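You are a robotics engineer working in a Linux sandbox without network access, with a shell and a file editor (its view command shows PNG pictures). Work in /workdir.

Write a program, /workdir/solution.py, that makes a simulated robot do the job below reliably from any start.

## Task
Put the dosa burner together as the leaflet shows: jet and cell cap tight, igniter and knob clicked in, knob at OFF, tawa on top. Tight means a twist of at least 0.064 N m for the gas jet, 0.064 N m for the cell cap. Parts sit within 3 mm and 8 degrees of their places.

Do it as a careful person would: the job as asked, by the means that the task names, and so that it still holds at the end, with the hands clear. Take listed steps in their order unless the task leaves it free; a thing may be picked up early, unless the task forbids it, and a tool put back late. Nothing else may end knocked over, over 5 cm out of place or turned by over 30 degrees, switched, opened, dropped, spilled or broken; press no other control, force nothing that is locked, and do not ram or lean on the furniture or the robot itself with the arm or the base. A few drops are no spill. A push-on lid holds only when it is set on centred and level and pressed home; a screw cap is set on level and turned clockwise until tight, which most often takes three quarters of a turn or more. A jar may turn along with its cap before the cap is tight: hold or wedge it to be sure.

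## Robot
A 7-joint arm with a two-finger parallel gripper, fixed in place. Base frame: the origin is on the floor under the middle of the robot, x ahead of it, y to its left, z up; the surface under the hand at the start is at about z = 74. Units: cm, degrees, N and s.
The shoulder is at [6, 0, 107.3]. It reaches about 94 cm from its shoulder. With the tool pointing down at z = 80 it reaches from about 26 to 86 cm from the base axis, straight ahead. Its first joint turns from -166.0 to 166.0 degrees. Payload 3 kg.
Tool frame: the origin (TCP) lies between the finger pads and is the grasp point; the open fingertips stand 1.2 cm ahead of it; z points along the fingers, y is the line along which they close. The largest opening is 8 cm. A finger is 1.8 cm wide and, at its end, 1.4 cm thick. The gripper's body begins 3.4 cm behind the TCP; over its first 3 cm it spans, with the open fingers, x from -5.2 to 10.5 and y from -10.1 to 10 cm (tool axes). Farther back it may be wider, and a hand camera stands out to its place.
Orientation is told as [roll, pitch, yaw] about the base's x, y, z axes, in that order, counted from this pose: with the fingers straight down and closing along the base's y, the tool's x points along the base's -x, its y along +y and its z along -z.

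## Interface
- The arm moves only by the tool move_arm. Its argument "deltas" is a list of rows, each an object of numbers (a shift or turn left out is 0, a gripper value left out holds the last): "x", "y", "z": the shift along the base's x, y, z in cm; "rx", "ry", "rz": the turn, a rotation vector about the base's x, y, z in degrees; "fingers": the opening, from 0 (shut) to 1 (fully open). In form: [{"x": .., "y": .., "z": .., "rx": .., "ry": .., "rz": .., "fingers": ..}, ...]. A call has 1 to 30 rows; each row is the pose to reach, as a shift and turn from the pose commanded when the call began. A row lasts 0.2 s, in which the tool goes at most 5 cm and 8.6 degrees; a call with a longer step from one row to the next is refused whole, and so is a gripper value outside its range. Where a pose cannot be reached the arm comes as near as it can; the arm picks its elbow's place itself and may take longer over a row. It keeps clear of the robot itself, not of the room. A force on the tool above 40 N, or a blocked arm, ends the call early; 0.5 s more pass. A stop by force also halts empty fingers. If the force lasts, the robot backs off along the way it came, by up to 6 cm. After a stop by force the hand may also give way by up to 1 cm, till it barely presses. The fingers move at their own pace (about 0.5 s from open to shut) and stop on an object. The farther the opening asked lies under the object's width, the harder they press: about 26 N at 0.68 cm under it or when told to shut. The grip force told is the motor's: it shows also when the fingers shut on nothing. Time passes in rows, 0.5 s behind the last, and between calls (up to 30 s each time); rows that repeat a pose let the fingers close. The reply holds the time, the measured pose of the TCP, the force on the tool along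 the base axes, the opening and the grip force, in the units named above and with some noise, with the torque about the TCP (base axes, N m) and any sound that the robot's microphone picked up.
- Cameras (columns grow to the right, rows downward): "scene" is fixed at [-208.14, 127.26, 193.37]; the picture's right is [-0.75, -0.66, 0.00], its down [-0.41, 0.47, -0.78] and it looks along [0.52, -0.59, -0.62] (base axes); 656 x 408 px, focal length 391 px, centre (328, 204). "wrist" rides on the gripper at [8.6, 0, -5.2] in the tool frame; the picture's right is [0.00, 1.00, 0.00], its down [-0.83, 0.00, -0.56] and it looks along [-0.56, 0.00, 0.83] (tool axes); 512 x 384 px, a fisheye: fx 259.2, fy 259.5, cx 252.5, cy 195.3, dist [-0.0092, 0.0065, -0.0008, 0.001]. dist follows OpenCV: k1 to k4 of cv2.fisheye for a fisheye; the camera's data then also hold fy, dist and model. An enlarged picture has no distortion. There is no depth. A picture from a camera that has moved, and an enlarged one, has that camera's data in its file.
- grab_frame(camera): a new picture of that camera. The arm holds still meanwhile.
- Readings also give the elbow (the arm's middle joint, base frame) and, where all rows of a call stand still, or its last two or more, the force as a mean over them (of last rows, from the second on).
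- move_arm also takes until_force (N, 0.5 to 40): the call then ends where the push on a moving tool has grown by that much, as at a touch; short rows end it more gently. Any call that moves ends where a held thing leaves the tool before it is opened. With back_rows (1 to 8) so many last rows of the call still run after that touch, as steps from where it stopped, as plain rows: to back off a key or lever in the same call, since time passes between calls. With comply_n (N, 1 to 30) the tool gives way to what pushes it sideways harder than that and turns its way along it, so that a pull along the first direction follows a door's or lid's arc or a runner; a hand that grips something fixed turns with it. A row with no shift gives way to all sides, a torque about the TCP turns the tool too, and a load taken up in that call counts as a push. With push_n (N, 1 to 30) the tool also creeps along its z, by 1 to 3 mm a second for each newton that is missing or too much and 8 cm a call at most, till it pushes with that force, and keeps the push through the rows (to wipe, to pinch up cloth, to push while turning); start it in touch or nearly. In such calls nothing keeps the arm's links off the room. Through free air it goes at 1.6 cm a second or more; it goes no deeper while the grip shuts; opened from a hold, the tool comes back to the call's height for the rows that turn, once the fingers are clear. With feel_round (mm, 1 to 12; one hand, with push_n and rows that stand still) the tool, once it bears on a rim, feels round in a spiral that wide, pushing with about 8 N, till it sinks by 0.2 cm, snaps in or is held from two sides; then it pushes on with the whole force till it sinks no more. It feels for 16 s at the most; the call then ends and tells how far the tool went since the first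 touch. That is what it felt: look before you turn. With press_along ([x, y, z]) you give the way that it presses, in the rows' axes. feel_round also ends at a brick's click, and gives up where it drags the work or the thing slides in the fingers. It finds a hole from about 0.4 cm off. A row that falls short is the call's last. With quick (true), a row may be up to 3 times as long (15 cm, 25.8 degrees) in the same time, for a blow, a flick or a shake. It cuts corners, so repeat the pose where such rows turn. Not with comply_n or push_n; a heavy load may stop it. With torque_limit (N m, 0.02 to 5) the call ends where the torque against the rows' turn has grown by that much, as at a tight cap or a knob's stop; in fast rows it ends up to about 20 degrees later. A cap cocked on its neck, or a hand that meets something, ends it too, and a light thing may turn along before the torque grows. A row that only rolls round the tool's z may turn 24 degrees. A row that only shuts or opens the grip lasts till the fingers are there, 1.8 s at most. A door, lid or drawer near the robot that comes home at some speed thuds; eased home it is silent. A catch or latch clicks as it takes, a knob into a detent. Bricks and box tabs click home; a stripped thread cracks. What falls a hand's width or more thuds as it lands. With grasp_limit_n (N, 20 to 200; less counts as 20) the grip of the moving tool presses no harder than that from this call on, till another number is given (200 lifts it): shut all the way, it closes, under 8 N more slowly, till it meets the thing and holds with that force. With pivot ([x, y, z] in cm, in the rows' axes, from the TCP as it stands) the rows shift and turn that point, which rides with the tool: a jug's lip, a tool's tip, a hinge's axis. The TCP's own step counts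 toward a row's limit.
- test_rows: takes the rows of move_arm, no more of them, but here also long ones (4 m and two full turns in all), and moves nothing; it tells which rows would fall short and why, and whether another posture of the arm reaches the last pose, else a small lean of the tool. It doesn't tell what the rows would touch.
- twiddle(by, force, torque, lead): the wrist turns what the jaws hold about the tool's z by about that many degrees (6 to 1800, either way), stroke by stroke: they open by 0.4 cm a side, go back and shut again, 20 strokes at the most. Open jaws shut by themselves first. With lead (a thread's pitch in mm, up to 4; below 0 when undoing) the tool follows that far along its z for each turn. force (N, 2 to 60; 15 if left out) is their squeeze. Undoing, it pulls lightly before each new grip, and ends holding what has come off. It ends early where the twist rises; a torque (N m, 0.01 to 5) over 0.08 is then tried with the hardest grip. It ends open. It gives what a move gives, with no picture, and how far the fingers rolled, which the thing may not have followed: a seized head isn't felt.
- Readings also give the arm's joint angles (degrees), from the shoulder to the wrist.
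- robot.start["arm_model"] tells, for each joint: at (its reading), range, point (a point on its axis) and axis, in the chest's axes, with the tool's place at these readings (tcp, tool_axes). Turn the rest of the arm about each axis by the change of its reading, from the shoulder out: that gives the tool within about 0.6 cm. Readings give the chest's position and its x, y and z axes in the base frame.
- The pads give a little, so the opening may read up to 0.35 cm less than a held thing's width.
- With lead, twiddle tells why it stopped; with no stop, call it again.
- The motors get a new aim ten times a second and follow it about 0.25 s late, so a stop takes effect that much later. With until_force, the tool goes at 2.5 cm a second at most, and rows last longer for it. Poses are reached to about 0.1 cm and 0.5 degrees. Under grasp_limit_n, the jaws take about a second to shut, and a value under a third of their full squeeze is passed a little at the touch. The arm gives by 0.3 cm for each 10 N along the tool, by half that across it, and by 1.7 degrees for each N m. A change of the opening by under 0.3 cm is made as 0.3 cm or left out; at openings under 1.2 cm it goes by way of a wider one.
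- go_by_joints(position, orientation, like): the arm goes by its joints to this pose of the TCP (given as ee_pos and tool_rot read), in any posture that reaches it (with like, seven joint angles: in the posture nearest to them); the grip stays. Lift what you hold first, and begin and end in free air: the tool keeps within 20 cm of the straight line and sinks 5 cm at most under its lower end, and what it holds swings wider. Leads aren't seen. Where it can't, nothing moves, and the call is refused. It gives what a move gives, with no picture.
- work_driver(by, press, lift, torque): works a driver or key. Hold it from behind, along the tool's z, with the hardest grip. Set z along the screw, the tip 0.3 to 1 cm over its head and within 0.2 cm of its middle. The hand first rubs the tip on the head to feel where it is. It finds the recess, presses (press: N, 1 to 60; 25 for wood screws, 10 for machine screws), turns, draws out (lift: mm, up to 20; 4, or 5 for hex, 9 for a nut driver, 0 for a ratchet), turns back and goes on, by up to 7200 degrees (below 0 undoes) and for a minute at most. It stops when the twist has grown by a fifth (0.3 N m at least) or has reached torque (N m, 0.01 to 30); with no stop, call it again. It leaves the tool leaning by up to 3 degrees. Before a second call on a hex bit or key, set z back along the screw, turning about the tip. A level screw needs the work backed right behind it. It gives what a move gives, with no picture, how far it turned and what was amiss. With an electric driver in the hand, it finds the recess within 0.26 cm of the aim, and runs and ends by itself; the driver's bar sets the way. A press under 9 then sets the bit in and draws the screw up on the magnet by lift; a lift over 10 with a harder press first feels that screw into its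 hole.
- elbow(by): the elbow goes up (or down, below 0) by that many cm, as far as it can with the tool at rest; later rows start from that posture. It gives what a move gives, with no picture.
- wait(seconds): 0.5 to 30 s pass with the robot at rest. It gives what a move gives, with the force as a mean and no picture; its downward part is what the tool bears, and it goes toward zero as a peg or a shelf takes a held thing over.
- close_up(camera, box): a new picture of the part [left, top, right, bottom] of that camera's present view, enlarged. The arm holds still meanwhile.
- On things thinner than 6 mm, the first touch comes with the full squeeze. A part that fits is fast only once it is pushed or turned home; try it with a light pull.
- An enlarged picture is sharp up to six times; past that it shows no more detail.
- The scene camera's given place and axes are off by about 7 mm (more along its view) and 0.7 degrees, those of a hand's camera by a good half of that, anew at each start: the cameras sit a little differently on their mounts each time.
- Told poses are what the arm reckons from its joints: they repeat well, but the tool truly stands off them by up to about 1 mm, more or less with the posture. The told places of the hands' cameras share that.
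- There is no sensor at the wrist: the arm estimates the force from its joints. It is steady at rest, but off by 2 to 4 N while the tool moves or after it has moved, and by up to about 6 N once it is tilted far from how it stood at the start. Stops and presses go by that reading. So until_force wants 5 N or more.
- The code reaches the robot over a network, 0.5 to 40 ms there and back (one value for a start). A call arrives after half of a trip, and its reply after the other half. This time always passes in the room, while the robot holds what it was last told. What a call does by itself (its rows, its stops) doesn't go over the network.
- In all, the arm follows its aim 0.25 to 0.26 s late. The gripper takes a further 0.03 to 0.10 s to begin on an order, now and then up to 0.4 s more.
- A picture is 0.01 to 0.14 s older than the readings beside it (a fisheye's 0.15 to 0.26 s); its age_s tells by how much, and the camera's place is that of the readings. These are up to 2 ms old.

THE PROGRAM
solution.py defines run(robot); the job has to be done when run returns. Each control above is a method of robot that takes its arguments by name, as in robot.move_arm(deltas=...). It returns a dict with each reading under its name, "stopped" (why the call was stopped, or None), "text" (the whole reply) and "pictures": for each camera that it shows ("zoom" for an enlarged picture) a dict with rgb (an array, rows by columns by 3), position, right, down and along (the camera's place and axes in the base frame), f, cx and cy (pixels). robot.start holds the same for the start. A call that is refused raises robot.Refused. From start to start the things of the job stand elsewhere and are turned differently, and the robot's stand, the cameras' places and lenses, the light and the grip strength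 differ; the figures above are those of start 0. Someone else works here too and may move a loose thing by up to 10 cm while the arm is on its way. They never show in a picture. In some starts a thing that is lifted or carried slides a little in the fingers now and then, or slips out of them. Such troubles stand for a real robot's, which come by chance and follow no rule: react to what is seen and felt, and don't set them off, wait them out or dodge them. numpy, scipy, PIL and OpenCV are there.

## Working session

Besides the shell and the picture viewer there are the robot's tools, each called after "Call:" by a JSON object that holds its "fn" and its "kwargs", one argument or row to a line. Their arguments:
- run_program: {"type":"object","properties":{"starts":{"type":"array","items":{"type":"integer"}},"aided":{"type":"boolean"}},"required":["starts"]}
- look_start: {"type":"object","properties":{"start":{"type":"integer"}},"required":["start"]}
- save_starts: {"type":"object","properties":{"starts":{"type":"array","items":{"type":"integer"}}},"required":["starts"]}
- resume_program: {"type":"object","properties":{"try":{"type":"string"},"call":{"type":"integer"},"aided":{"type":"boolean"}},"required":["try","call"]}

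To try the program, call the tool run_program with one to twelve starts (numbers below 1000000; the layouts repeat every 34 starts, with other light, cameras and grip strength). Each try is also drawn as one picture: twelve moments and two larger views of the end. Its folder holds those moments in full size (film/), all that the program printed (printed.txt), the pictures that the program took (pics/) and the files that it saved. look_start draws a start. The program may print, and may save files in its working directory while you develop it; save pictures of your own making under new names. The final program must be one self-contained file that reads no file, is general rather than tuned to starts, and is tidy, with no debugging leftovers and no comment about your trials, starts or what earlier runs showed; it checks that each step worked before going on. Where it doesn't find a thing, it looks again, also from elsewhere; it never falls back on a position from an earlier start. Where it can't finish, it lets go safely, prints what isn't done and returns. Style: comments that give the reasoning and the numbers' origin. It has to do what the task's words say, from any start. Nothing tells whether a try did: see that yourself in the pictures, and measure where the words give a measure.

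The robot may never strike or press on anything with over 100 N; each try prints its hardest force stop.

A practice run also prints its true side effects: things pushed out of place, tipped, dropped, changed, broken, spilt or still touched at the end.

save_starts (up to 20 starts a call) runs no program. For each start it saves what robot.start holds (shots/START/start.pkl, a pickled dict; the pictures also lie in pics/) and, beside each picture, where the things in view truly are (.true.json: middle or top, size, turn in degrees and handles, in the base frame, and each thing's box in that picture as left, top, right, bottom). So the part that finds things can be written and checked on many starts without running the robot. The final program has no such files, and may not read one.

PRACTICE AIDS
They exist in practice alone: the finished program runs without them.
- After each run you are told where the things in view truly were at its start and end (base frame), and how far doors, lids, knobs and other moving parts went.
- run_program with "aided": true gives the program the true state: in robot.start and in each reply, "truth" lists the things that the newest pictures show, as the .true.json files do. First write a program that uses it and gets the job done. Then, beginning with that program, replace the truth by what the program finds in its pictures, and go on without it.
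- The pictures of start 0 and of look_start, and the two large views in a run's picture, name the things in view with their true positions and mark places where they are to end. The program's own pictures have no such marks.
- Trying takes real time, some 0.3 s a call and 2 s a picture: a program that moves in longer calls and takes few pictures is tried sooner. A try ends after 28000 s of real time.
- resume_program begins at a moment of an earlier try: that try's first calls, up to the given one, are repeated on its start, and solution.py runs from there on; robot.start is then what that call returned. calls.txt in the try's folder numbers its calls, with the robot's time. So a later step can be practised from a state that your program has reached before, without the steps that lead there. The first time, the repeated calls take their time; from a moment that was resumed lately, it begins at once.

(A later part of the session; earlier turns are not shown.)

View /workdir/dev/m.png

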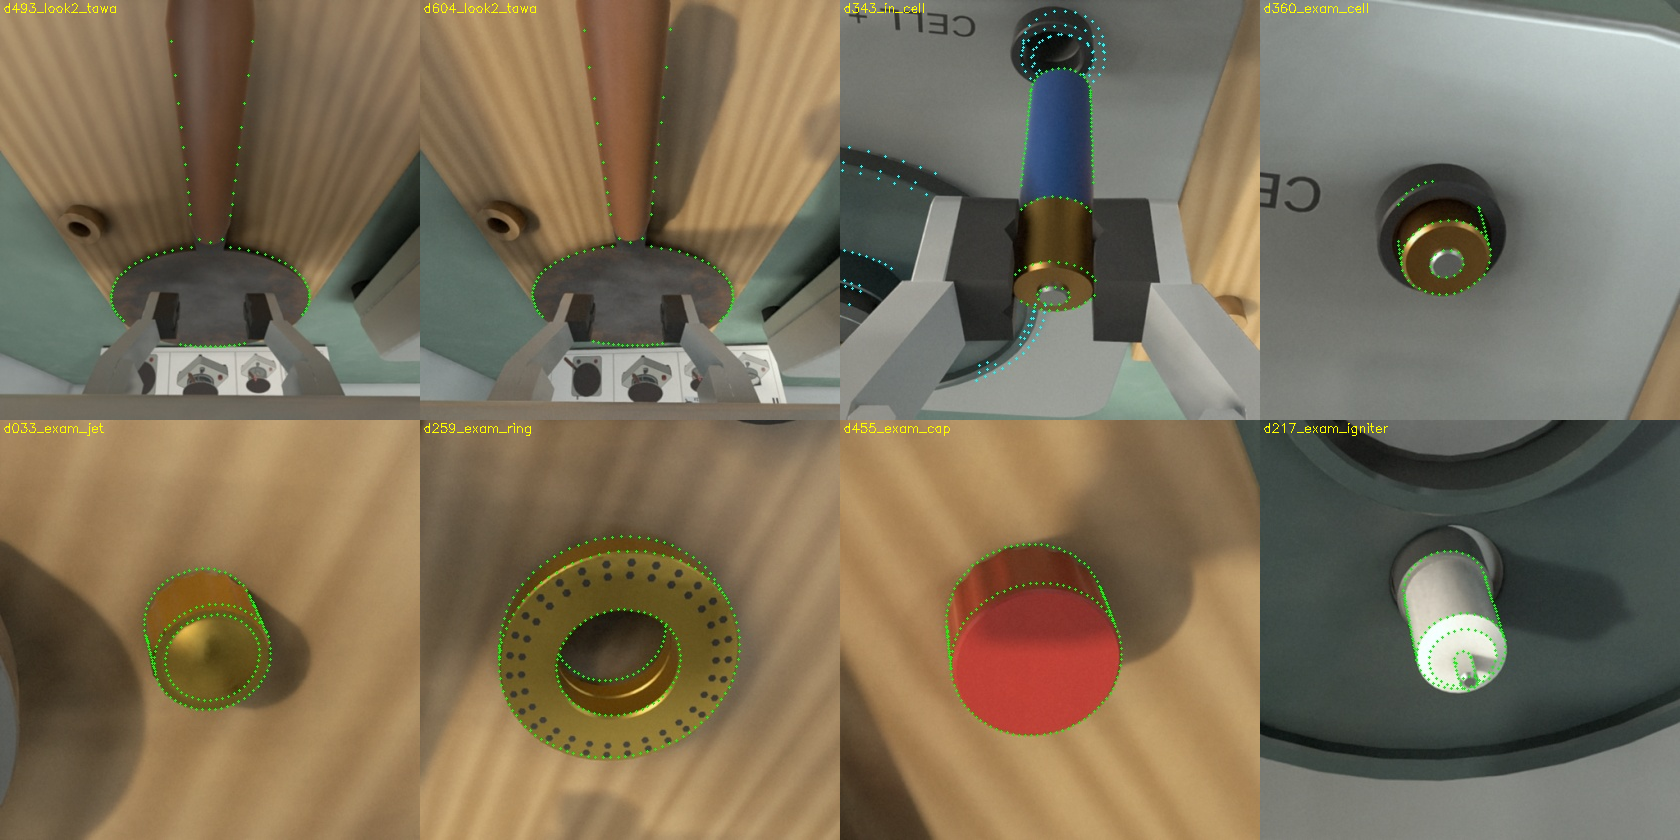

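```bash
cd /workdir && wc -l dev/src/*.py dev/trace.py dev/lib.py && cat dev/src/10_head.py dev/src/20_shapes.py dev/src/25_parts.py
```

```text
    76 dev/src/10_head.py
   125 dev/src/20_shapes.py
   157 dev/src/25_parts.py
   195 dev/src/30_vision.py
   239 dev/src/35_search.py
   203 dev/src/50_arm.py
   147 dev/src/55_room.py
   328 dev/src/60_job.py
   400 dev/src/70_work.py
   118 dev/trace.py
    43 dev/lib.py
  2031 total
"""Assemble the dosa burner in the order of its leaflet."""
from itertools import product
from typing import NamedTuple

import cv2
import numpy as np
from scipy.spatial.transform import Rotation

UP = np.array([0.0, 0.0, 1.0])
TOOL_DOWN = np.diag([-1.0, 1.0, -1.0])      # tool axes at roll = pitch = yaw = 0


def turn(axis, degrees):
    """Rotation matrix about 'x', 'y', 'z' or about a vector."""
    axis = np.eye(3)["xyz".index(axis)] if isinstance(axis, str) else unit(axis)
    return Rotation.from_rotvec(axis * degrees, degrees=True).as_matrix()


def from_rotvec(degrees):
    return Rotation.from_rotvec(degrees, degrees=True).as_matrix()


def to_rotvec(matrix):
    return Rotation.from_matrix(matrix).as_rotvec(degrees=True)


def unit(v):
    v = np.asarray(v, float)
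    return v / (np.linalg.norm(v, axis=-1, keepdims=True) + 1e-12)


def wrap(angle, period=360.0):
    return (angle + period / 2) % period - period / 2


def bearing(v):
    return float(np.degrees(np.arctan2(v[1], v[0])))


def angle_between(a, b):
    return float(np.degrees(np.arccos(np.clip(unit(a) @ unit(b), -1, 1))))


class Pose:
    """A place p and axes R; calling it maps local points into the parent frame."""

    def __init__(self, p=(0, 0, 0), R=np.eye(3)):
        self.p, self.R = np.array(p, float), np.array(R, float)

    def __call__(self, points):
        return np.asarray(points, float) @ self.R.T + self.p

    def __matmul__(self, other):
        return Pose(self(other.p), self.R @ other.R)

    def inv(self):
        return Pose(-self.R.T @ self.p, self.R.T)

    def moved(self, shift):
        return Pose(self.p + shift, self.R)

    def raised(self, height):
        return self.moved(UP * height)

    @property
    def yaw(self):
        return bearing(self.R[:, 0])

    @property
    def tilt(self):
        return angle_between(self.R[:, 2], UP)


def level(p, yaw=0.0):
    return Pose(p, turn("z", yaw))


# ---------------------------------------------------------------- shapes

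class Lathe:
    """A turned solid given by its (radius, height) outline; each corner is a visible rim."""
    CELL = 0.025

    def __init__(self, outline, plain=()):
        self.outline = np.array(outline, float)
        self.rims = [c for i, c in enumerate(self.outline) if c[0] > 0 and i not in plain]
        self.low = self.outline[:, 1].min()
        cells = (self.outline - [0, self.low]) / self.CELL + 2
        cells[self.outline[:, 0] == 0, 0] = 0
        mask = np.zeros(cells.max(0).astype(int)[::-1] + 4, np.uint8)
        cv2.fillPoly(mask, [np.round(cells).astype(np.int32)], 1)
        self.mask = cv2.erode(mask, np.ones((3, 3), np.uint8)) > 0   # so a rim never hides itself

    def holds(self, q):
        col = np.hypot(q[..., 0], q[..., 1]) / self.CELL + 2.5
        row = (q[..., 2] - self.low) / self.CELL + 2.5
        rows, cols = self.mask.shape
        return self.mask[np.clip(row, 0, rows - 1).astype(int), np.clip(col, 0, cols - 1).astype(int)]

    def edges(self, eye, gap):
        """Points and tangents of the rims, and of the two flanks as seen from the eye."""
        out = []
        for r, z in self.rims:
            a = np.linspace(0, 2 * np.pi, int(np.clip(2 * np.pi * r / gap, 8, 90)), endpoint=False)
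            out.append((np.c_[r * np.cos(a), r * np.sin(a), 0 * a + z], np.c_[-np.sin(a), np.cos(a), 0 * a]))
        for (r0, z0), (r1, z1) in zip(self.outline[:-1], self.outline[1:]):
            if z1 - z0 > 0.4 and abs(r1 - r0) < 0.1 and np.hypot(*eye[:2]) > 1.2 * r0 > 0:
                for side in (-1, 1):
                    a = np.arctan2(eye[1], eye[0]) + side * np.arccos(r0 / np.hypot(*eye[:2]))
                    c, s = np.cos(a), np.sin(a)
                    out.append(segment((r0 * c, r0 * s, z0), (r1 * c, r1 * s, z1), gap))
        return out

    def skin(self):
        """Circles through all corners, and between them closely enough that no finger fits through."""
        steps = [np.linspace(a, b, int(np.linalg.norm(b - a) / 1.2) + 1, endpoint=False)
                 for a, b in zip(self.outline, np.roll(self.outline, -1, axis=0))]
        return np.concatenate([dots(r, z, int(2 * np.pi * r / 0.35) + 1) for r, z in np.concatenate(steps)])


class Block:
    """A box between two corners; its twelve edges are visible unless it is plain."""

    def __init__(self, low, high, plain=False):
        self.low, self.high, self.plain = np.array(low, float), np.array(high, float), plain

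    def holds(self, q):
        return np.all((q > self.low + 0.02) & (q < self.high - 0.02), axis=-1)

    def edges(self, eye, gap):
        out = []
        for k in range(0 if self.plain else 3):
            for i in (0, 1):
                for j in (0, 1):
                    a = np.where(np.roll([0, i, j], k), self.high, self.low)
                    b = np.where(np.roll([1, i, j], k), self.high, self.low)
                    out.append(segment(a, b, gap))
        return out

    def skin(self):
        return np.concatenate([points for points, _ in Block(self.low, self.high).edges(UP, 0.35)])


class Line:
    """An edge that hides nothing: a print on a face, or the rim of a flat sheet."""

    def __init__(self, corners):
        self.corners = np.array(corners, float)

    def holds(self, points):
        return np.zeros(points.shape[:-1], bool)

    def edges(self, eye, gap):
        return [segment(a, b, gap) for a, b in zip(self.corners[:-1], self.corners[1:])]

    def skin(self):
        return self.corners


class Placed:
    """A solid at a pose within a larger shape. A shape is a list of solids."""

    def __init__(self, solid, at):
        self.solid, self.at, self.back = solid, at, at.inv()

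    def holds(self, points):
        return self.solid.holds(self.back(points))

    def edges(self, eye, gap):
        return [(self.at(p), t @ self.at.R.T) for p, t in self.solid.edges(self.back(eye), gap)]

    def skin(self):
        return self.at(self.solid.skin())


def segment(a, b, gap):
    a, b = np.array(a, float), np.array(b, float)
    n = int(np.clip(np.linalg.norm(b - a) / gap, 1, 40))
    return a + np.outer((np.arange(n) + 0.5) / n, b - a), np.tile(unit(b - a), (n, 1))


def dots(radius, z, count=12):
    a = np.linspace(0, 2 * np.pi, count, endpoint=False)
    return np.c_[radius * np.cos(a), radius * np.sin(a), 0 * a + z]


def loop(corners):
    return Line([*corners, corners[0]])


def rectangle(half_x, half_y):
    return loop([(x * half_x, y * half_y, 0) for x, y in ((1, 1), (-1, 1), (-1, -1), (1, -1))])


def skin_of(shape):
    return np.concatenate([solid.skin() for solid in shape])


def inside(shape, points):
    return np.any([solid.holds(points) for solid in shape], axis=0)


# Sizes in cm, measured on enlarged side and top views. Each part has its origin in the middle
# of its foot and z up. The body's origin is on its top sheet under the burner's axis, with
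# y towards the igniter's socket.
TABLE_Z, BOARD_Z, SHEET_Z = 74.0, 75.0, 81.25
SOCKET_XY, TUBE_XY, STEM_XY = (0.0, 4.25), (-7.2, -12.33), (7.2, -12.33)
SHEET_X, SHEET_FRONT, SHEET_BACK = 12.0, -16.0, 10.95

BOSS = [Lathe([(0, 0), (2.45, 0), (2.45, 0.4), (2.3, 0.56), (1.2, 0.56), (1.2, 1.39), (1.05, 1.56),
               (0.3, 1.56), (0.3, 2.1), (0.2, 2.24), (0, 2.24)])]
SOCKET = [Placed(Lathe([(0, 0), (0.69, 0), (0.69, 0.95), (0.39, 1.0), (0.33, 0.92), (0.33, 0.05), (0, 0.05)],
                       plain=(5,)), Pose((*SOCKET_XY, 0)))]
TUBE = [Placed(Lathe([(0.75, 0), (1.05, 0), (1.05, 0.65), (0.81, 0.69), (0.75, 0.58)], plain=(0,)),
               Pose((*TUBE_XY, 0)))]
STEM = [Placed(Lathe([(0, 0), (0.8, 0), (0.8, 0.13), (0.3, 0.17), (0.3, 0.86), (0.2, 0.98), (0, 0.98)]),
               Pose((*STEM_XY, 0)))]
CASE = [Block((-SHEET_X, SHEET_FRONT, TABLE_Z - SHEET_Z), (SHEET_X, SHEET_BACK, -0.15), plain=True)]
SHEET = [Line([(s * SHEET_X, SHEET_FRONT + 2.5, -0.1), (s * SHEET_X, SHEET_BACK - 2.5, -0.1)]) for s in (-1, 1)] + \
        [Line([(2.5 - SHEET_X, y, -0.1), (SHEET_X - 2.5, y, -0.1)]) for y in (SHEET_FRONT, SHEET_BACK)]
HANDLE = Pose((14.2, 0, 2.1), turn("y", 81.5))

SHAPES = {
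    "jet": [Lathe([(0, 0.9), (0.33, 0.9), (0.38, 0), (0.78, 0.02), (0.78, 1.26), (0.63, 1.26), (0.35, 1.5), (0, 1.57)],
                  plain=(1, 6))],
    "pan": [Lathe([(2.5, 0), (7.8, 0), (7.8, 0.6), (7.43, 0.57), (7.4, 0.3), (2.87, 0.3), (2.85, 1.33), (2.5, 1.31)]),
            loop(dots(0.83, 0.3, 24) + (*SOCKET_XY, 0))],
    "igniter": [Lathe([(0, 0), (0.21, 0), (0.29, 0.1), (0.29, 0.9), (0.6, 0.9), (0.6, 2.65), (0.45, 2.8), (0.11, 2.8),
                       (0.11, 3.4), (0, 3.4)])],
    "cup": [Lathe([(1.26, 0), (2.0, 0.08), (2.0, 1.5), (2.9, 1.5), (2.9, 2.6), (2.23, 2.56), (2.2, 1.9),
                   (1.27, 1.86)])],
    "ring": [Lathe([(1.48, 0.05), (2.0, 0), (2.15, 0.78), (2.95, 0.78), (2.95, 1.68), (1.53, 1.69)])],
    "top": [Lathe([(0, 0), (1.45, 0), (1.45, 0.6), (2.1, 0.6), (2.1, 1.3), (1.2, 1.5), (0, 1.6)], plain=(5,))],
    "cell": [Lathe([(0, 0), (0.7, 0), (0.7, 3.6), (0.7, 4.85), (0.26, 4.9), (0.26, 5.0), (0, 5.0)], plain=(4,))],
    "cap": [Lathe([(0, 1.5), (1.1, 1.5), (1.12, 0), (1.43, 0.03), (1.41, 1.78), (0, 1.78)], plain=(1,))],
    "knob": [Lathe([(0, 0), (1.78, 0), (1.79, 0.85), (1.68, 0.9), (0, 0.9)]),
             Block((-0.56, -1.66, 1.0), (0.56, 1.66, 2.42)),
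             Placed(rectangle(0.1, 0.56), Pose((0, 0.91, 2.51)))],
    "stand": [Lathe([(8.1, 0), (8.8, 0), (8.8, 0.7), (8.1, 0.7)])] +
             [Placed(Block(low, high), level((0, 0, 0), yaw)) for yaw in (45, 135, 225, 315)
              for low, high in (((3.65, -0.3, 4.7), (8.8, 0.3, 5.95)), ((8.1, -0.33, 0.7), (8.8, 0.33, 4.7)))],
    "tawa": [Lathe([(0, 0), (6, 0), (11.5, 0.85), (0, 0.85)], plain=(1,)),
             Placed(Lathe([(0, 0), (1.05, 0), (1.22, 1.2), (1.25, 9.3), (0.8, 10.7), (0, 10.7)], plain=(2, 3)), HANDLE),
             Block((11.5, -1.1, 1.0), (14.2, 1.1, 1.5), plain=True)],
}

SKINS = {name: skin_of(shape) for name, shape in SHAPES.items()}
BODY = BOSS + SOCKET + TUBE + STEM
# The parts are laid out on a board to either side of the body: about which x, and its half sizes.
BOARDS = ((30, (12.5, 19.5)), (-30, (14.3, 18.4)))
LEAFLET_Y = 25.0        # it stands behind the body and the right board
# The wooden holders that are fixed to the boards for the two long parts.
HOLDERS = {"igniter": [Lathe([(0.33, 0), (1.0, 0), (1.0, 1.2), (0.33, 1.2)], plain=(0,))],
           "cell": [Lathe([(0.75, 0), (1.25, 0), (1.25, 1.2), (0.75, 1.2)], plain=(0,))]}


# A colour is log(red / green), log(blue / green) and log brightness against mid grey, then the
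# spread of the first two and of the last. They are measured with the steel sheet taken as neutral.
BRASS, RED, BLUE = (0.18, -0.65, 0.05, 0.13, 0.5), (0.7, 0, 0.1, 0.28, 0.7), (-0.12, 0.4, -0.6, 0.2, 0.5)
WHITE, ZINC, DARK = (0.02, -0.02, 0.45, 0.1, 0.45), (0.02, -0.02, 0, 0.06, 0.4), (0, 0.03, -0.35, 0.06, 0.4)
ENAMEL, IRON, BLACK = (-0.05, 0.02, -0.35, 0.05, 0.5), (0.05, 0, -0.4, 0.05, 0.4), (0.03, -0.01, -0.8, 0.09, 0.4)
TEAK, STEEL, MARK = (0.36, -0.22, -0.1, 0.08, 0.5), (0, 0, 0.25, 0.08, 0.35), (0, 0, 0.2, 0.12, 0.6)
WOOD, CLOTH = (0.21, -0.25, 0, 0.08, 0.6), (-0.13, -0.07, 0, 0.06, 0.6)

# Points inside each part, which from any side show its colour.
PAINT = {
    "jet": [(BRASS, dots(0.4, 0.7))],
    "pan": [(ENAMEL, np.r_[dots(3.4, 0.2), dots(6.5, 0.2)])],
    "igniter": [(WHITE, np.r_[dots(0.2, 1.4, 4), dots(0.2, 2.3, 4)])],
    "cup": [(ZINC, np.r_[dots(2.55, 2.2), dots(1.65, 1.2)])],
    "ring": [(BRASS, dots(2.2, 1.3))],
    "top": [(DARK, np.r_[dots(0.5, 1.0), dots(1.6, 1.0)])],
    "cell": [(BLUE, np.r_[dots(0.3, 0.7, 4), dots(0.3, 1.3, 4)])],
    "cap": [(RED, dots(0.9, 1.0))],
    "knob": [(BLACK, np.r_[dots(1.3, 0.5), [(0, -0.7, 2.5), (0, -1.2, 2.5)]]),
             (MARK, np.array([(0, 0.7, 2.5), (0, 1.2, 2.5)]))],
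    "stand": [(BLACK, np.r_[dots(8.45, 0.35, 24), dots(6, 5.4, 8)[1::2], dots(4.5, 5.4, 8)[1::2]])],
    "tawa": [(IRON, np.r_[dots(5, 0.6), dots(10, 0.8)]), (TEAK, HANDLE([(0, 0, z) for z in (2, 4, 6, 8)])),
             (IRON, np.array([(12.2, 0, 1.3), (12.8, 0, 1.3), (13.4, 0, 1.3)]))],
}
# From above each part is a patch of its first colour: inner radius, outer radius, height.
PATCH = {"jet": (0, 0.7, 0.7), "pan": (3, 7.5, 0.3), "igniter": (0, 0.6, 0.8), "cup": (1.5, 2.8, 2.2),
         "ring": (1.7, 2.8, 1.3), "top": (0, 2.0, 1.0), "cell": (0, 0.6, 1.6), "cap": (0, 1.3, 1.2),
         "knob": (0, 1.7, 1.0), "stand": (8.1, 8.8, 0.35), "tawa": (0, 11, 0.8)}
# Parts that are not round: after how many degrees they look the same, and a fine enough search step.
PERIOD = {"pan": (360, 5), "knob": (360, 12), "stand": (90, 2.5), "tawa": (360, 3)}
LONG = ("igniter", "cell")          # they stand only in a holder
WIDE = ("pan", "stand", "tawa")     # too wide to tumble over in a short fall


class Seat(NamedTuple):
    """Where a part belongs, in the body's frame. Heights are those of its foot above the sheet."""
    xy: tuple
    home: float         # when it is fully home
    entry: float        # when it first meets what takes it
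    let_go: float       # when it is in far enough to be let go
    yaw: float = 0.0


# In the leaflet's order. The heights come from the sizes above and from touching down on each seat.
# The knob's mark is its y, and OFF is printed on the body's y side of the stem. The leaflet's view
# from above has the tawa's handle 39 degrees off the body's x.
SEATS = {"jet": Seat((0, 0), 1.56, 2.24, 2.15), "pan": Seat((0, 0), 0, 1.0, 0.05),
         "igniter": Seat(SOCKET_XY, 0.05, 1.0, 0.4), "cup": Seat((0, 0), 0.55, 1.56, 0.6),
         "ring": Seat((0, 0), 2.45, 3.15, 2.5), "top": Seat((0, 0), 3.55, 4.15, 3.75),
         "cell": Seat(TUBE_XY, -3.65, 0.7, -2.4), "cap": Seat(TUBE_XY, 0, 0.7, 0.5),
         "knob": Seat(STEM_XY, 0.17, 1.0, 0.3), "stand": Seat((0, 0), 0, 0.6, 0.05),
         "tawa": Seat((0, 0), 5.95, 5.95, 6.0, -39)}
PITCH_MM = {"jet": 1.0, "cap": 1.5}     # the screwed parts and how far they sink in a turn
CLICKED = {"igniter": (2.8, 0.6), "knob": (2.45, 0.0)}     # height of the face to press, finger opening for it

# How each upright part is held: the fingertips' height above its foot, and the opening when shut on it.
# The heights leave the fingers just clear of what is round the seat.
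HOLDS = {"jet": (0.25, 1.5), "pan": (0.45, 5.67), "igniter": (1.3, 1.08), "cup": (1.4, 5.74), "ring": (0.65, 5.81),
         "top": (0.5, 4.09), "cell": (3.4, 1.33), "cap": (0.4, 2.73), "knob": (1.05, 1.15), "stand": (3.85, 0.59),
         "tawa": (0.15, 2.2)}
KNOB_BASE = (0.12, 3.55)        # a knob that has fallen over is taken by its round base, not by its bar
# With the hand at 45 degrees to a slim part, the pads touch it well above their lowest corner.
SIDE_TIPS = {"jet": 0.12, "igniter": 1.0, "cell": 2.45}


def middle_of(name):
    """The point of a part's axis halfway up its turned solid."""
    return UP * SHAPES[name][0].outline[:, 1].max() / 2


def radius_of(name):
    return SHAPES[name][0].outline[:, 0].max()


def waist_of(name):
    """The height of the middle of a part's widest band."""
    r, z = SHAPES[name][0].outline.T
    band = z[r > r.max() - 0.1]
    return (band.min() + band.max()) / 2


def skin(name, pose):
    return pose(SKINS[name])


def ground_under(name, pose):
    """The spot under a part's middle at the height of its lowest point."""
    return np.r_[pose(middle_of(name))[:2], skin(name, pose)[:, 2].min()]


def stood(name, pose, spot):
    """The part, turned as in the pose, resting on a spot."""
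    return pose.moved(spot - ground_under(name, pose))


def tipped(tilt, yaw):
    """Tipped so that the foot points along yaw."""
    return Pose(R=turn("z", yaw) @ turn("y", -tilt))


def foot_bearing(pose):
    return bearing(-pose.R[:, 2])
```

```bash
cd /workdir && cat dev/src/30_vision.py dev/src/35_search.py
```

```text
# ---------------------------------------------------------------- fitting shapes to pictures

class View:
    """A wrist picture with its camera. mount is the correction of the told camera place:
    a turn (degrees) and a shift (cm), both in the camera's own axes."""

    def __init__(self, picture, mount, tool, width, tint=(0, 0)):
        self.data, self.rgb, self.tool, self.width, self.tint = picture, picture["rgb"], tool, width, tint
        self.gradients = {}
        u, _, vt = np.linalg.svd(np.column_stack([picture[k] for k in ("right", "down", "along")]))
        self.told = Pose(picture["position"], u @ vt)
        self.fisheye = picture.get("model") == "fisheye"
        self.focal = np.array([picture["f"], picture.get("fy", picture["f"])])
        self.centre = np.array([picture["cx"], picture["cy"]])
        self.remount(mount)
        # On a log scale an edge is as strong in shade as in light; the offset tames dark grain.
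        self.log = cv2.GaussianBlur(np.log(self.rgb.astype(np.float32) + 25), (0, 0), 0.7 if self.fisheye else 1.2)

    def remount(self, mount):
        self.camera = self.told @ Pose(mount[3:], from_rotvec(mount[:3]))

    def project(self, points):
        q = (np.asarray(points) - self.camera.p) @ self.camera.R
        if not self.fisheye:
            return self.centre + self.focal * q[..., :2] / np.maximum(q[..., 2:], 0.1)
        return self.centre + self.focal * fisheye_map(q, self.data["dist"])

    def pixels_per_cm(self, point):
        return self.focal[0] / np.linalg.norm(point - self.camera.p)

    def covers(self, uv, margin=2):
        rows, cols = self.rgb.shape[:2]
        ok = np.all((uv > margin) & (uv < np.array([cols, rows]) - 1 - margin), axis=-1)
        return ok & (np.linalg.norm(uv - self.centre, axis=-1) < FISHEYE_RIM) if self.fisheye else ok

    def shows(self, points, margin=2):
        return self.covers(self.project(points), margin) & ~self.behind_hand(points)

    def behind_hand(self, points):
        """Which points the fingers or the palm hide."""
        back = self.tool.inv()
        eye = back(self.camera.p)
        ray = back(points) - eye
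        hidden = np.zeros(points.shape[:-1], bool)
        for low, high in hand_boxes(self.width):
            a, b = (low - eye) / (ray + 1e-9), (high - eye) / (ray + 1e-9)
            enter, leave = np.minimum(a, b).max(-1), np.maximum(a, b).min(-1)
            hidden |= (enter < leave) & (enter < 1) & (leave > 0)
        return hidden

    def sample(self, image, uv):
        uv = uv.astype(np.float32)
        flat = uv.reshape(-1, uv.shape[-2], 2)
        out = cv2.remap(image, flat[..., 0], flat[..., 1], cv2.INTER_LINEAR, borderMode=cv2.BORDER_REPLICATE)
        return out.reshape(uv.shape[:-1] + image.shape[2:])

    def colours(self, points):
        r, g, b = np.moveaxis(self.sample(self.log, self.project(points)), -1, 0)
        return np.stack([r - g - self.tint[0], b - g - self.tint[1], (r + g + b) / 3 - MID_GREY], axis=-1)

    def slopes(self, blur):
        """Both gradients after a blur (px), scaled so that a step reads about its height."""
        blur = max(1, round(blur))
        if blur not in self.gradients:
            soft = cv2.GaussianBlur(self.log, (0, 0), blur) * (2.5 * blur / 8)
            self.gradients[blur] = cv2.Sobel(soft, -1, 1, 0), cv2.Sobel(soft, -1, 0, 1)
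        return self.gradients[blur]


FISHEYE_RIM = 270       # px from the centre; the lens darkens beyond
MID_GREY = 4.9          # the log level at which the exposure keeps a picture's median


def fisheye_map(q, k):
    r = np.linalg.norm(q[..., :2], axis=-1, keepdims=True) + 1e-9
    t = np.arctan2(r, q[..., 2:])
    return q[..., :2] / r * t * (1 + k[0] * t ** 2 + k[1] * t ** 4 + k[2] * t ** 6 + k[3] * t ** 8)


def hand_boxes(width):
    """Fingertips, their slanted shanks and the palm as boxes in the tool frame."""
    w, boxes = width / 2, [((-2.2, -10.3, -10.0), (2.2, 10.3, -3.3))]
    for inner, outer, back, front, half in ((0, 1.5, -0.9, 1.2, 1.0), (0.7, 2.1, -1.7, -0.6, 1.1), (1.3, 2.9, -3.4, -1.5, 1.2)):
        boxes.append(((-half, w + inner, back), (half, w + outer, front)))
        boxes.append(((-half, -w - outer, back), (half, -w - inner, front)))
    return [(np.array(low), np.array(high)) for low, high in boxes]


SIGHT_STEPS = np.concatenate([np.arange(0.06, 2, 0.08), np.arange(2, 16, 0.25)])


def covered(eye, points, things):
    """Which points one of the things, (shape, pose) each, hides from the eye."""
    sight = points[:, None] + unit(eye - points)[:, None] * SIGHT_STEPS[:, None]
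    hidden = np.zeros(len(points), bool)
    for shape, pose in things:
        hidden |= inside(shape, pose.inv()(sight)).any(1)
    return hidden


def seen_edges(view, shape, pose, others=(), spacing=0.0):
    """Points and tangents (in the shape's frame) of the edges that this view can show."""
    eye = pose.inv()(view.camera.p)
    gap = max(spacing, (2.5 if view.fisheye else 7) / view.pixels_per_cm(pose.p))
    points, tangents = map(np.concatenate, zip(*[e for solid in shape for e in solid.edges(eye, gap)]))
    keep = view.shows(pose(points)) & (np.abs(np.sum(unit(eye - points) * tangents, axis=1)) < 0.93)    # not end on
    points, tangents = points[keep], tangents[keep]
    hidden = covered(view.camera.p, pose(points), [(shape, pose), *others])
    return points[~hidden], tangents[~hidden]


def normals_in(view, pose, points, tangents):
    uv = view.project(pose(points))
    along = unit(view.project(pose(points + 0.01 * tangents)) - uv)
    return uv, np.c_[-along[:, 1], along[:, 0]]


EDGE_STEP = 0.06        # a step in log brightness that counts as half an edge


def edge_profiles(view, uv, normal, reach):
    """Edge strength (0 to 1) at every half pixel up to reach to either side of each point."""
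    offsets = np.arange(-2 * int(reach) - 4, 2 * int(reach) + 5) / 2
    along = np.c_[normal[:, 1], -normal[:, 0]] * (1 if view.fisheye else 2)
    line = uv[:, None] + normal[:, None] * offsets[:, None]
    colours = sum(view.sample(view.log, line + k * along[:, None]) for k in (-1, 0, 1)) / 3
    step = np.linalg.norm(colours[:, 4:] - colours[:, :-4], axis=-1)
    return offsets[2:-2], step


def nearest_edges(view, uv, normal, reach):
    """Offset along the normal of the best edge near each point, and that edge's strength."""
    offsets, step = edge_profiles(view, uv, normal, reach)
    left, mid, right = step[:, :-2], step[:, 1:-1], step[:, 2:]
    strength = mid / (mid + EDGE_STEP) * ((mid >= left) & (mid > right))
    best = np.argmax(strength * np.exp(-0.5 * (offsets[1:-1] / reach) ** 2), axis=1)
    pick = np.arange(len(uv)), best
    fine = 0.25 * (left[pick] - right[pick]) / np.minimum(left[pick] - 2 * mid[pick] + right[pick], -1e-9)
    return offsets[1:-1][best] + np.clip(fine, -0.5, 0.5), strength[pick]


def nudged(pose, step, pivot):
    """The pose shifted by step[:3] and turned by step[3:] about its own point pivot."""
    R = from_rotvec(step[3:]) @ pose.R
    return Pose(pose(pivot) + step[:3] - R @ pivot, R)


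NARROWING = np.array([1, 0.7, 0.5, 0.3, 0.2, 0.15])      # each round of a fit looks less far


def adjust(sights, spread, reaches):
    """Least-squares fit of len(spread) unknowns (prior: 0 +- spread) to the pictures' edges.
    sights(x) lists (view, shape, pose, others). reaches: how far (cm) each round looks."""
    spread = np.asarray(spread, float)
    x = np.zeros(len(spread))
    for reach in reaches:
        matches = []
        for view, shape, pose, others in sights(x * spread):
            points, tangents = seen_edges(view, shape, pose, others)
            if len(points) < 3:
                matches.append(None)
                continue
            uv, normal = normals_in(view, pose, points, tangents)
            px = max(1.5, reach * view.pixels_per_cm(pose(points.mean(0))))
            offset, strength = nearest_edges(view, uv, normal, px)
            matches.append((points, uv + normal * offset[:, None], normal, strength ** 2, px / 2))
        if not any(matches):
            break

        def misfit(y):
            return np.concatenate([np.sum((view.project(pose(m[0])) - m[1]) * m[2], axis=1) / m[4]
                                   for (view, _, pose, _), m in zip(sights(y * spread), matches) if m])

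        strength = np.concatenate([m[3] for m in matches if m])
        r = misfit(x)
        J = np.column_stack([(misfit(x + 1e-3 * e) - r) / 1e-3 for e in np.eye(len(x))])
        dx = np.zeros(len(x))
        for _ in range(4):      # reweighting lets stray matches lose their pull
            w = strength / (1 + (r + J @ dx) ** 2) ** 2
            dx = -np.linalg.solve(J.T @ (J * w[:, None]) + np.eye(len(x)), J.T @ (r * w) + x)
        x = x + dx
    return x * spread


def support(view, shape, pose, others=()):
    """Mean strength of the picture's edges right on the shape's edges, and their number."""
    points, tangents = seen_edges(view, shape, pose, others)
    if len(points) < 8:
        return 0.0, len(points)
    uv, normal = normals_in(view, pose, points, tangents)
    slack = max(1.0, 0.04 * view.pixels_per_cm(pose(points.mean(0))))
    offset, strength = nearest_edges(view, uv, normal, 2 * slack)
    return float(np.mean(strength * np.exp(-0.5 * (offset / slack) ** 2))), len(points)



# ---------------------------------------------------------------- finding things

# Merits: a part at its true pose reaches 0.3 to 0.8, another thing 0.25 at best, a bare surface 0.1.
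SURE, FOUND, STILL_THERE = 0.42, 0.27, 0.14


def likeness(colours, colour):
    """1 for the colour itself, falling off gently, so that a highlight or a shadow still counts."""
    off = (colours - colour[:3]) / np.array([colour[3], colour[3], colour[4]])
    return 1 / (1 + 0.5 * np.sum(off ** 2, axis=-1)) ** 2


def plan_view(view, z, cell):
    """A grid in the level plane at height z and the colours seen there; nan where it is out of sight."""
    eye, look = view.camera.p, view.camera.R[:, 2]
    height = eye[2] - z
    middle = eye + 0.5 * height * look
    steps = np.arange(-1.4 * height, 1.4 * height, cell)
    x, y = np.meshgrid(middle[0] + steps, middle[1] + steps)
    grid = np.dstack([x, y, 0 * x + z])
    return grid, np.where(view.shows(grid)[..., None], view.colours(grid), np.nan)


def mean_over(image, figure):
    """The mean of a likeness over a figure laid round each cell. What is out of sight counts for little."""
    image = np.nan_to_num(image, nan=0.15).astype(np.float32)
    return cv2.filter2D(image, -1, (figure / figure.sum()).astype(np.float32), borderType=cv2.BORDER_REPLICATE)


def peaks(score, apart, count):
    """Grid indices of the highest scores, each apart cells from all higher ones."""
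    score, found = score.copy(), []
    rows, cols = np.indices(score.shape)
    while len(found) < count and score.max() > 0.02:
        found.append(np.unravel_index(np.argmax(score), score.shape))
        score[np.hypot(rows - found[-1][0], cols - found[-1][1]) < apart] = 0
    return found


def patches(view, name, floor, grounds, allowed, count):
    """Contrast and spot, on the plane at height floor, of the patches that have the part's
    colour and one of the grounds' colours round them."""
    inner, outer, height = PATCH[name]
    cell = max(0.15, min(outer / 8, 0.25))
    grid, colours = plan_view(view, floor + height, cell)
    gap = 1.2 if name in LONG else 0.4      # a long part sticks out of its patch
    k = np.arange(-int((outer + gap + 1) / cell), int((outer + gap + 1) / cell) + 1) * cell
    r = np.hypot(*np.meshgrid(k, k))
    off = np.maximum(r - outer, inner - r)
    halo = (off > gap) & (off < gap + 1)
    image = likeness(colours, PAINT[name][0][0])
    ground = np.max([likeness(colours, colour) for colour in grounds], axis=0)
    score = (mean_over(image, off <= 0) - mean_over(image, halo)) * mean_over(ground, halo) * allowed(grid)
    return [(score[i], grid[i] - UP * height) for i in peaks(score, max(2.5, outer) / cell, count)]


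def rectangles(view, z, colour, half, yaws, count):
    """Poses of the likeliest level rectangles of this colour and half size."""
    cell = 0.5
    grid, colours = plan_view(view, z, cell)
    image = likeness(colours, colour)
    reach = int((np.hypot(*half) + 4) / cell)
    x, y = np.meshgrid(*[np.arange(-reach, reach + 1) * cell] * 2)
    scores = []
    for c, s in zip(np.cos(np.radians(yaws)), np.sin(np.radians(yaws))):
        off = np.maximum(np.abs(c * x + s * y) - half[0], np.abs(c * y - s * x) - half[1])
        scores.append(mean_over(image, (off < 0) & (off > -6)) - mean_over(image, (off > 0) & (off < 3)))
    best = yaws[np.argmax(scores, axis=0)]
    return [level(grid[i], best[i]) for i in peaks(np.max(scores, axis=0), 12 / cell, count)]


def best_shift(view, shape, pose, radius, cell, others=()):
    """Slides a shape about in the level plane. Returns its best edge score and that pose."""
    points, tangents = seen_edges(view, shape, pose, others, spacing=3 * cell)
    if len(points) < 6:
        return 0.0, pose
    normal = normals_in(view, pose, points, tangents)[1]
    k = np.arange(-round(radius / cell), round(radius / cell) + 1) * cell
    shifts = np.array([(x, y, 0) for x in k for y in k])
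    uv = view.project(pose(points) + shifts[:, None])
    dx, dy = view.slopes(0.6 * cell * view.pixels_per_cm(pose.p))
    step = np.linalg.norm(view.sample(dx, uv) * normal[:, :1] + view.sample(dy, uv) * normal[:, 1:], axis=-1)
    score = np.sum(step / (step + 2 * EDGE_STEP), axis=1) / (len(points) + 3)     # a few points prove little
    return float(score.max()), pose.moved(shifts[np.argmax(score)])


def colour_fit(view, name, pose, others=()):
    """How like the part's colours the picture is where this pose puts them. Marks on its top
    count only while that is up."""
    fits = []
    for colour, points in PAINT[name][:None if pose.tilt < 50 else 1]:
        points = pose(points)
        points = points[view.shows(points) & ~covered(view.camera.p, points, others)]
        fits.append(likeness(view.colours(points), colour).mean() if len(points) else 0.3)
    return float(np.sqrt(np.prod(fits) ** (1 / len(fits))))


class Fit(NamedTuple):
    merit: float        # 0 to 1: how well edges and colours agree with the part at this pose
    weight: float       # for choosing between poses: one that explains more edges weighs more
    pose: Pose


def judged(views, name, pose, others=()):
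    """The few edges that tell how a part is turned count as much as all its rims. Chance gives
    an edge 0.1, and its scatter falls with the root of the edges' number."""
    shape, fits = SHAPES[name], []
    for view in views:
        edges, count = support(view, shape[:1], pose, [(shape[1:], pose), *others] if shape[1:] else others)
        if shape[1:]:
            marks, seen = support(view, shape[1:], pose, [(shape[:1], pose), *others])
            edges, count = np.sqrt(edges * (marks if seen >= 8 else 0.7 * edges)), count + seen
        fits.append(np.array([edges, max(edges - 0.1, 0) * np.sqrt(count)]) * colour_fit(view, name, pose, others))
    return Fit(*map(float, np.mean(fits, axis=0)), pose)


def best_of(fits):
    return max(fits, key=lambda fit: fit.weight)


def likeliest_of(fits):
    """A part stands upright unless something has happened to it, and else it mostly lies flat."""
    return max(fits, key=lambda fit: fit.weight * (1.12 if fit.pose.tilt < 5 else
                                                   1.0 if abs(wrap(fit.pose.tilt, 90)) < 5 else 0.93))


def refined(views, name, pose, spread, reach, others=()):
    """The part's pose fitted to the pictures. spread: what is expected along x, y, z (cm) and
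    about them (degrees); reach: how far from the first pose its edges are looked for."""
    pivot = middle_of(name)
    step = adjust(lambda x: [(view, SHAPES[name], nudged(pose, x, pivot), others) for view in views],
                  np.maximum(spread, 1e-4), reach * NARROWING)
    return nudged(pose, step, pivot)


def plain_ways(name):
    """How a part is laid out: upright, and a long one also on its side. Each family of turns comes
    with how many of it deserve a closer look, since a part's two ends may look much alike."""
    return flat_ways(name)[:2 if name in LONG else 1]


def flat_ways(name):
    """How a part can come to rest on a level surface."""
    ways = [([Pose()], 1), ([tipped(90, yaw) for yaw in range(0, 360, 15)], 3), ([tipped(180, 0)], 1)]
    return ways[:1 if name in WIDE else 2 if name in LONG else 3]


def leaning_ways(name):
    """How it can lean on something, in steps that move its rim by less than a centimetre."""
    step = np.clip(50 / radius_of(name), 7, 18)
    turns = [tipped(tilt, yaw) for tilt in np.arange(step / 2, 45 if name in WIDE else 180, step)
             for yaw in np.linspace(0, 360, max(3, round(360 * np.sin(np.radians(tilt)) / step)), endpoint=False)]
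    return [(turns, 8)]


def unlike_best(view, name, tried, axis, apart, count):
    """Of (edge score, pose) the count best poses in which that axis points degrees apart."""
    kept = []
    for _, pose in sorted(tried, key=lambda t: -t[0] * colour_fit(view, name, t[1])):
        if len(kept) < count and all(angle_between(pose.R[:, axis], other.R[:, axis]) > apart for other in kept):
            kept.append(pose)
    return kept


def identify(views, name, spot, radius, ways, others=()):
    """The best fit of a part that rests near a spot in one of the ways. One picture cannot tell
    higher from nearer, so only a second one frees the height and the tilt."""
    view, shape, fits = views[0], SHAPES[name], []
    cell = max(0.08, 1.4 / view.pixels_per_cm(spot), radius / 15)
    spread = (0.3, 0.3, 0.3, 4, 4, 5) if views[1:] else (0.3, 0.3, 0.1, 0, 0, 5)
    for turns, count in ways:
        tried = [best_shift(view, shape[:1], stood(name, pose, spot), radius, cell, others) for pose in turns]
        poses = unlike_best(view, name, tried, 2, 10 if count > 3 else 50, count)
        if name in PERIOD:
            spins = [level((0, 0, 0), yaw) for yaw in np.arange(0, *PERIOD[name])]
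            poses = [spun for pose in poses for spun in unlike_best(
                view, name, [best_shift(view, shape[1:], pose @ spin, cell, cell, [(shape[:1], pose)]) for spin in spins],
                0, 100, 2)]
        fits += [judged(views, name, refined(views, name, pose, spread, 4 * cell if views[1:] else 2.5 * cell, others),
                        others) for pose in poses]
    return likeliest_of(fits)


def in_hand(view, name, held):
    """The pose of a held part in the tool frame, or None. The pads fix it across the fingers,
    but it may have slid down between them or swung about the line that joins them."""
    def fitted(guess, spread, reach):
        step = adjust(lambda x: [(view, SHAPES[name], view.tool @ nudged(guess, x, guess.inv().p), ())],
                      spread, reach * NARROWING)
        return judged([view], name, view.tool @ nudged(guess, step, guess.inv().p))

    firm = fitted(held, (0.05, 0.03, 0.2, 0.3, 1.5, 1.0), 0.2)
    down = view.tool.R.T @ -UP
    slid = best_of(fitted(Pose(down * slide, turn("y", swing)) @ held, (0.1, 0.03, 0.2, 0.3, 4, 2), 0.3)
                   for slide, swing in [(s, 0) for s in (0.3, 0.6, 0.9, 1.3)] + [(0.2, s) for s in (-20, -10, 10, 20)])
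    best = slid if slid.merit > 1.2 * firm.merit and slid.weight > 1.1 * firm.weight else firm
    return view.tool.inv() @ best.pose if best.merit > STILL_THERE else None


def body_guesses(view, landmarks):
    """(score, pose) of the places where the picture shows a steel sheet of the body's size."""
    half = (SHEET_BACK - SHEET_FRONT) / 2
    found = [best_shift(view, landmarks + SHEET, pose @ level((0, 0, 0), flip + twist) @ Pose((0, half - SHEET_BACK, 0)),
                        2.5, 0.25)
             for pose in rectangles(view, SHEET_Z, STEEL, (SHEET_X, half), np.arange(0, 180, 4), 3)
             for flip in (0, 180) for twist in (-4, 0, 4)]
    poses = [fitted_level([view], landmarks + SHEET, pose, 0.6) for _, pose in sorted(found, key=lambda f: -f[0])[:4]]
    return sorted(((support(view, landmarks, pose)[0] * plainness(view, pose), pose) for pose in poses),
                  key=lambda f: -f[0])


def bare_steel(view, body):
    points = body([(x, y, 0) for x in (-9, -7, -5, 5, 7, 9) for y in range(-7, 9)])
    return points[view.shows(points)]


def plainness(view, body):
    """The share of the sheet that is smooth, which a printed leaflet or a tiled floor is not."""
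    points = bare_steel(view, body)
    if len(points) < 20:
        return 0.0
    dx, dy = (view.sample(slope, view.project(points)) for slope in view.slopes(1))
    return float(np.mean(np.sqrt(np.sum(dx ** 2 + dy ** 2, axis=-1)) < EDGE_STEP))


def tint_of(view, body):
    """The colour cast of light and camera, read off the steel."""
    return view.tint + np.median(view.colours(bare_steel(view, body)), axis=0)[:2]


def fitted_level(views, shape, pose, reach, others=()):
    """For what stands level on the table: only its place and its turn are fitted."""
    def at(x):
        return level(pose.p + (x[0], x[1], 0), pose.yaw + x[2])

    return at(adjust(lambda x: [(view, shape, at(x), others) for view in views], (reach, reach, 3 * reach),
                     reach * NARROWING))
```

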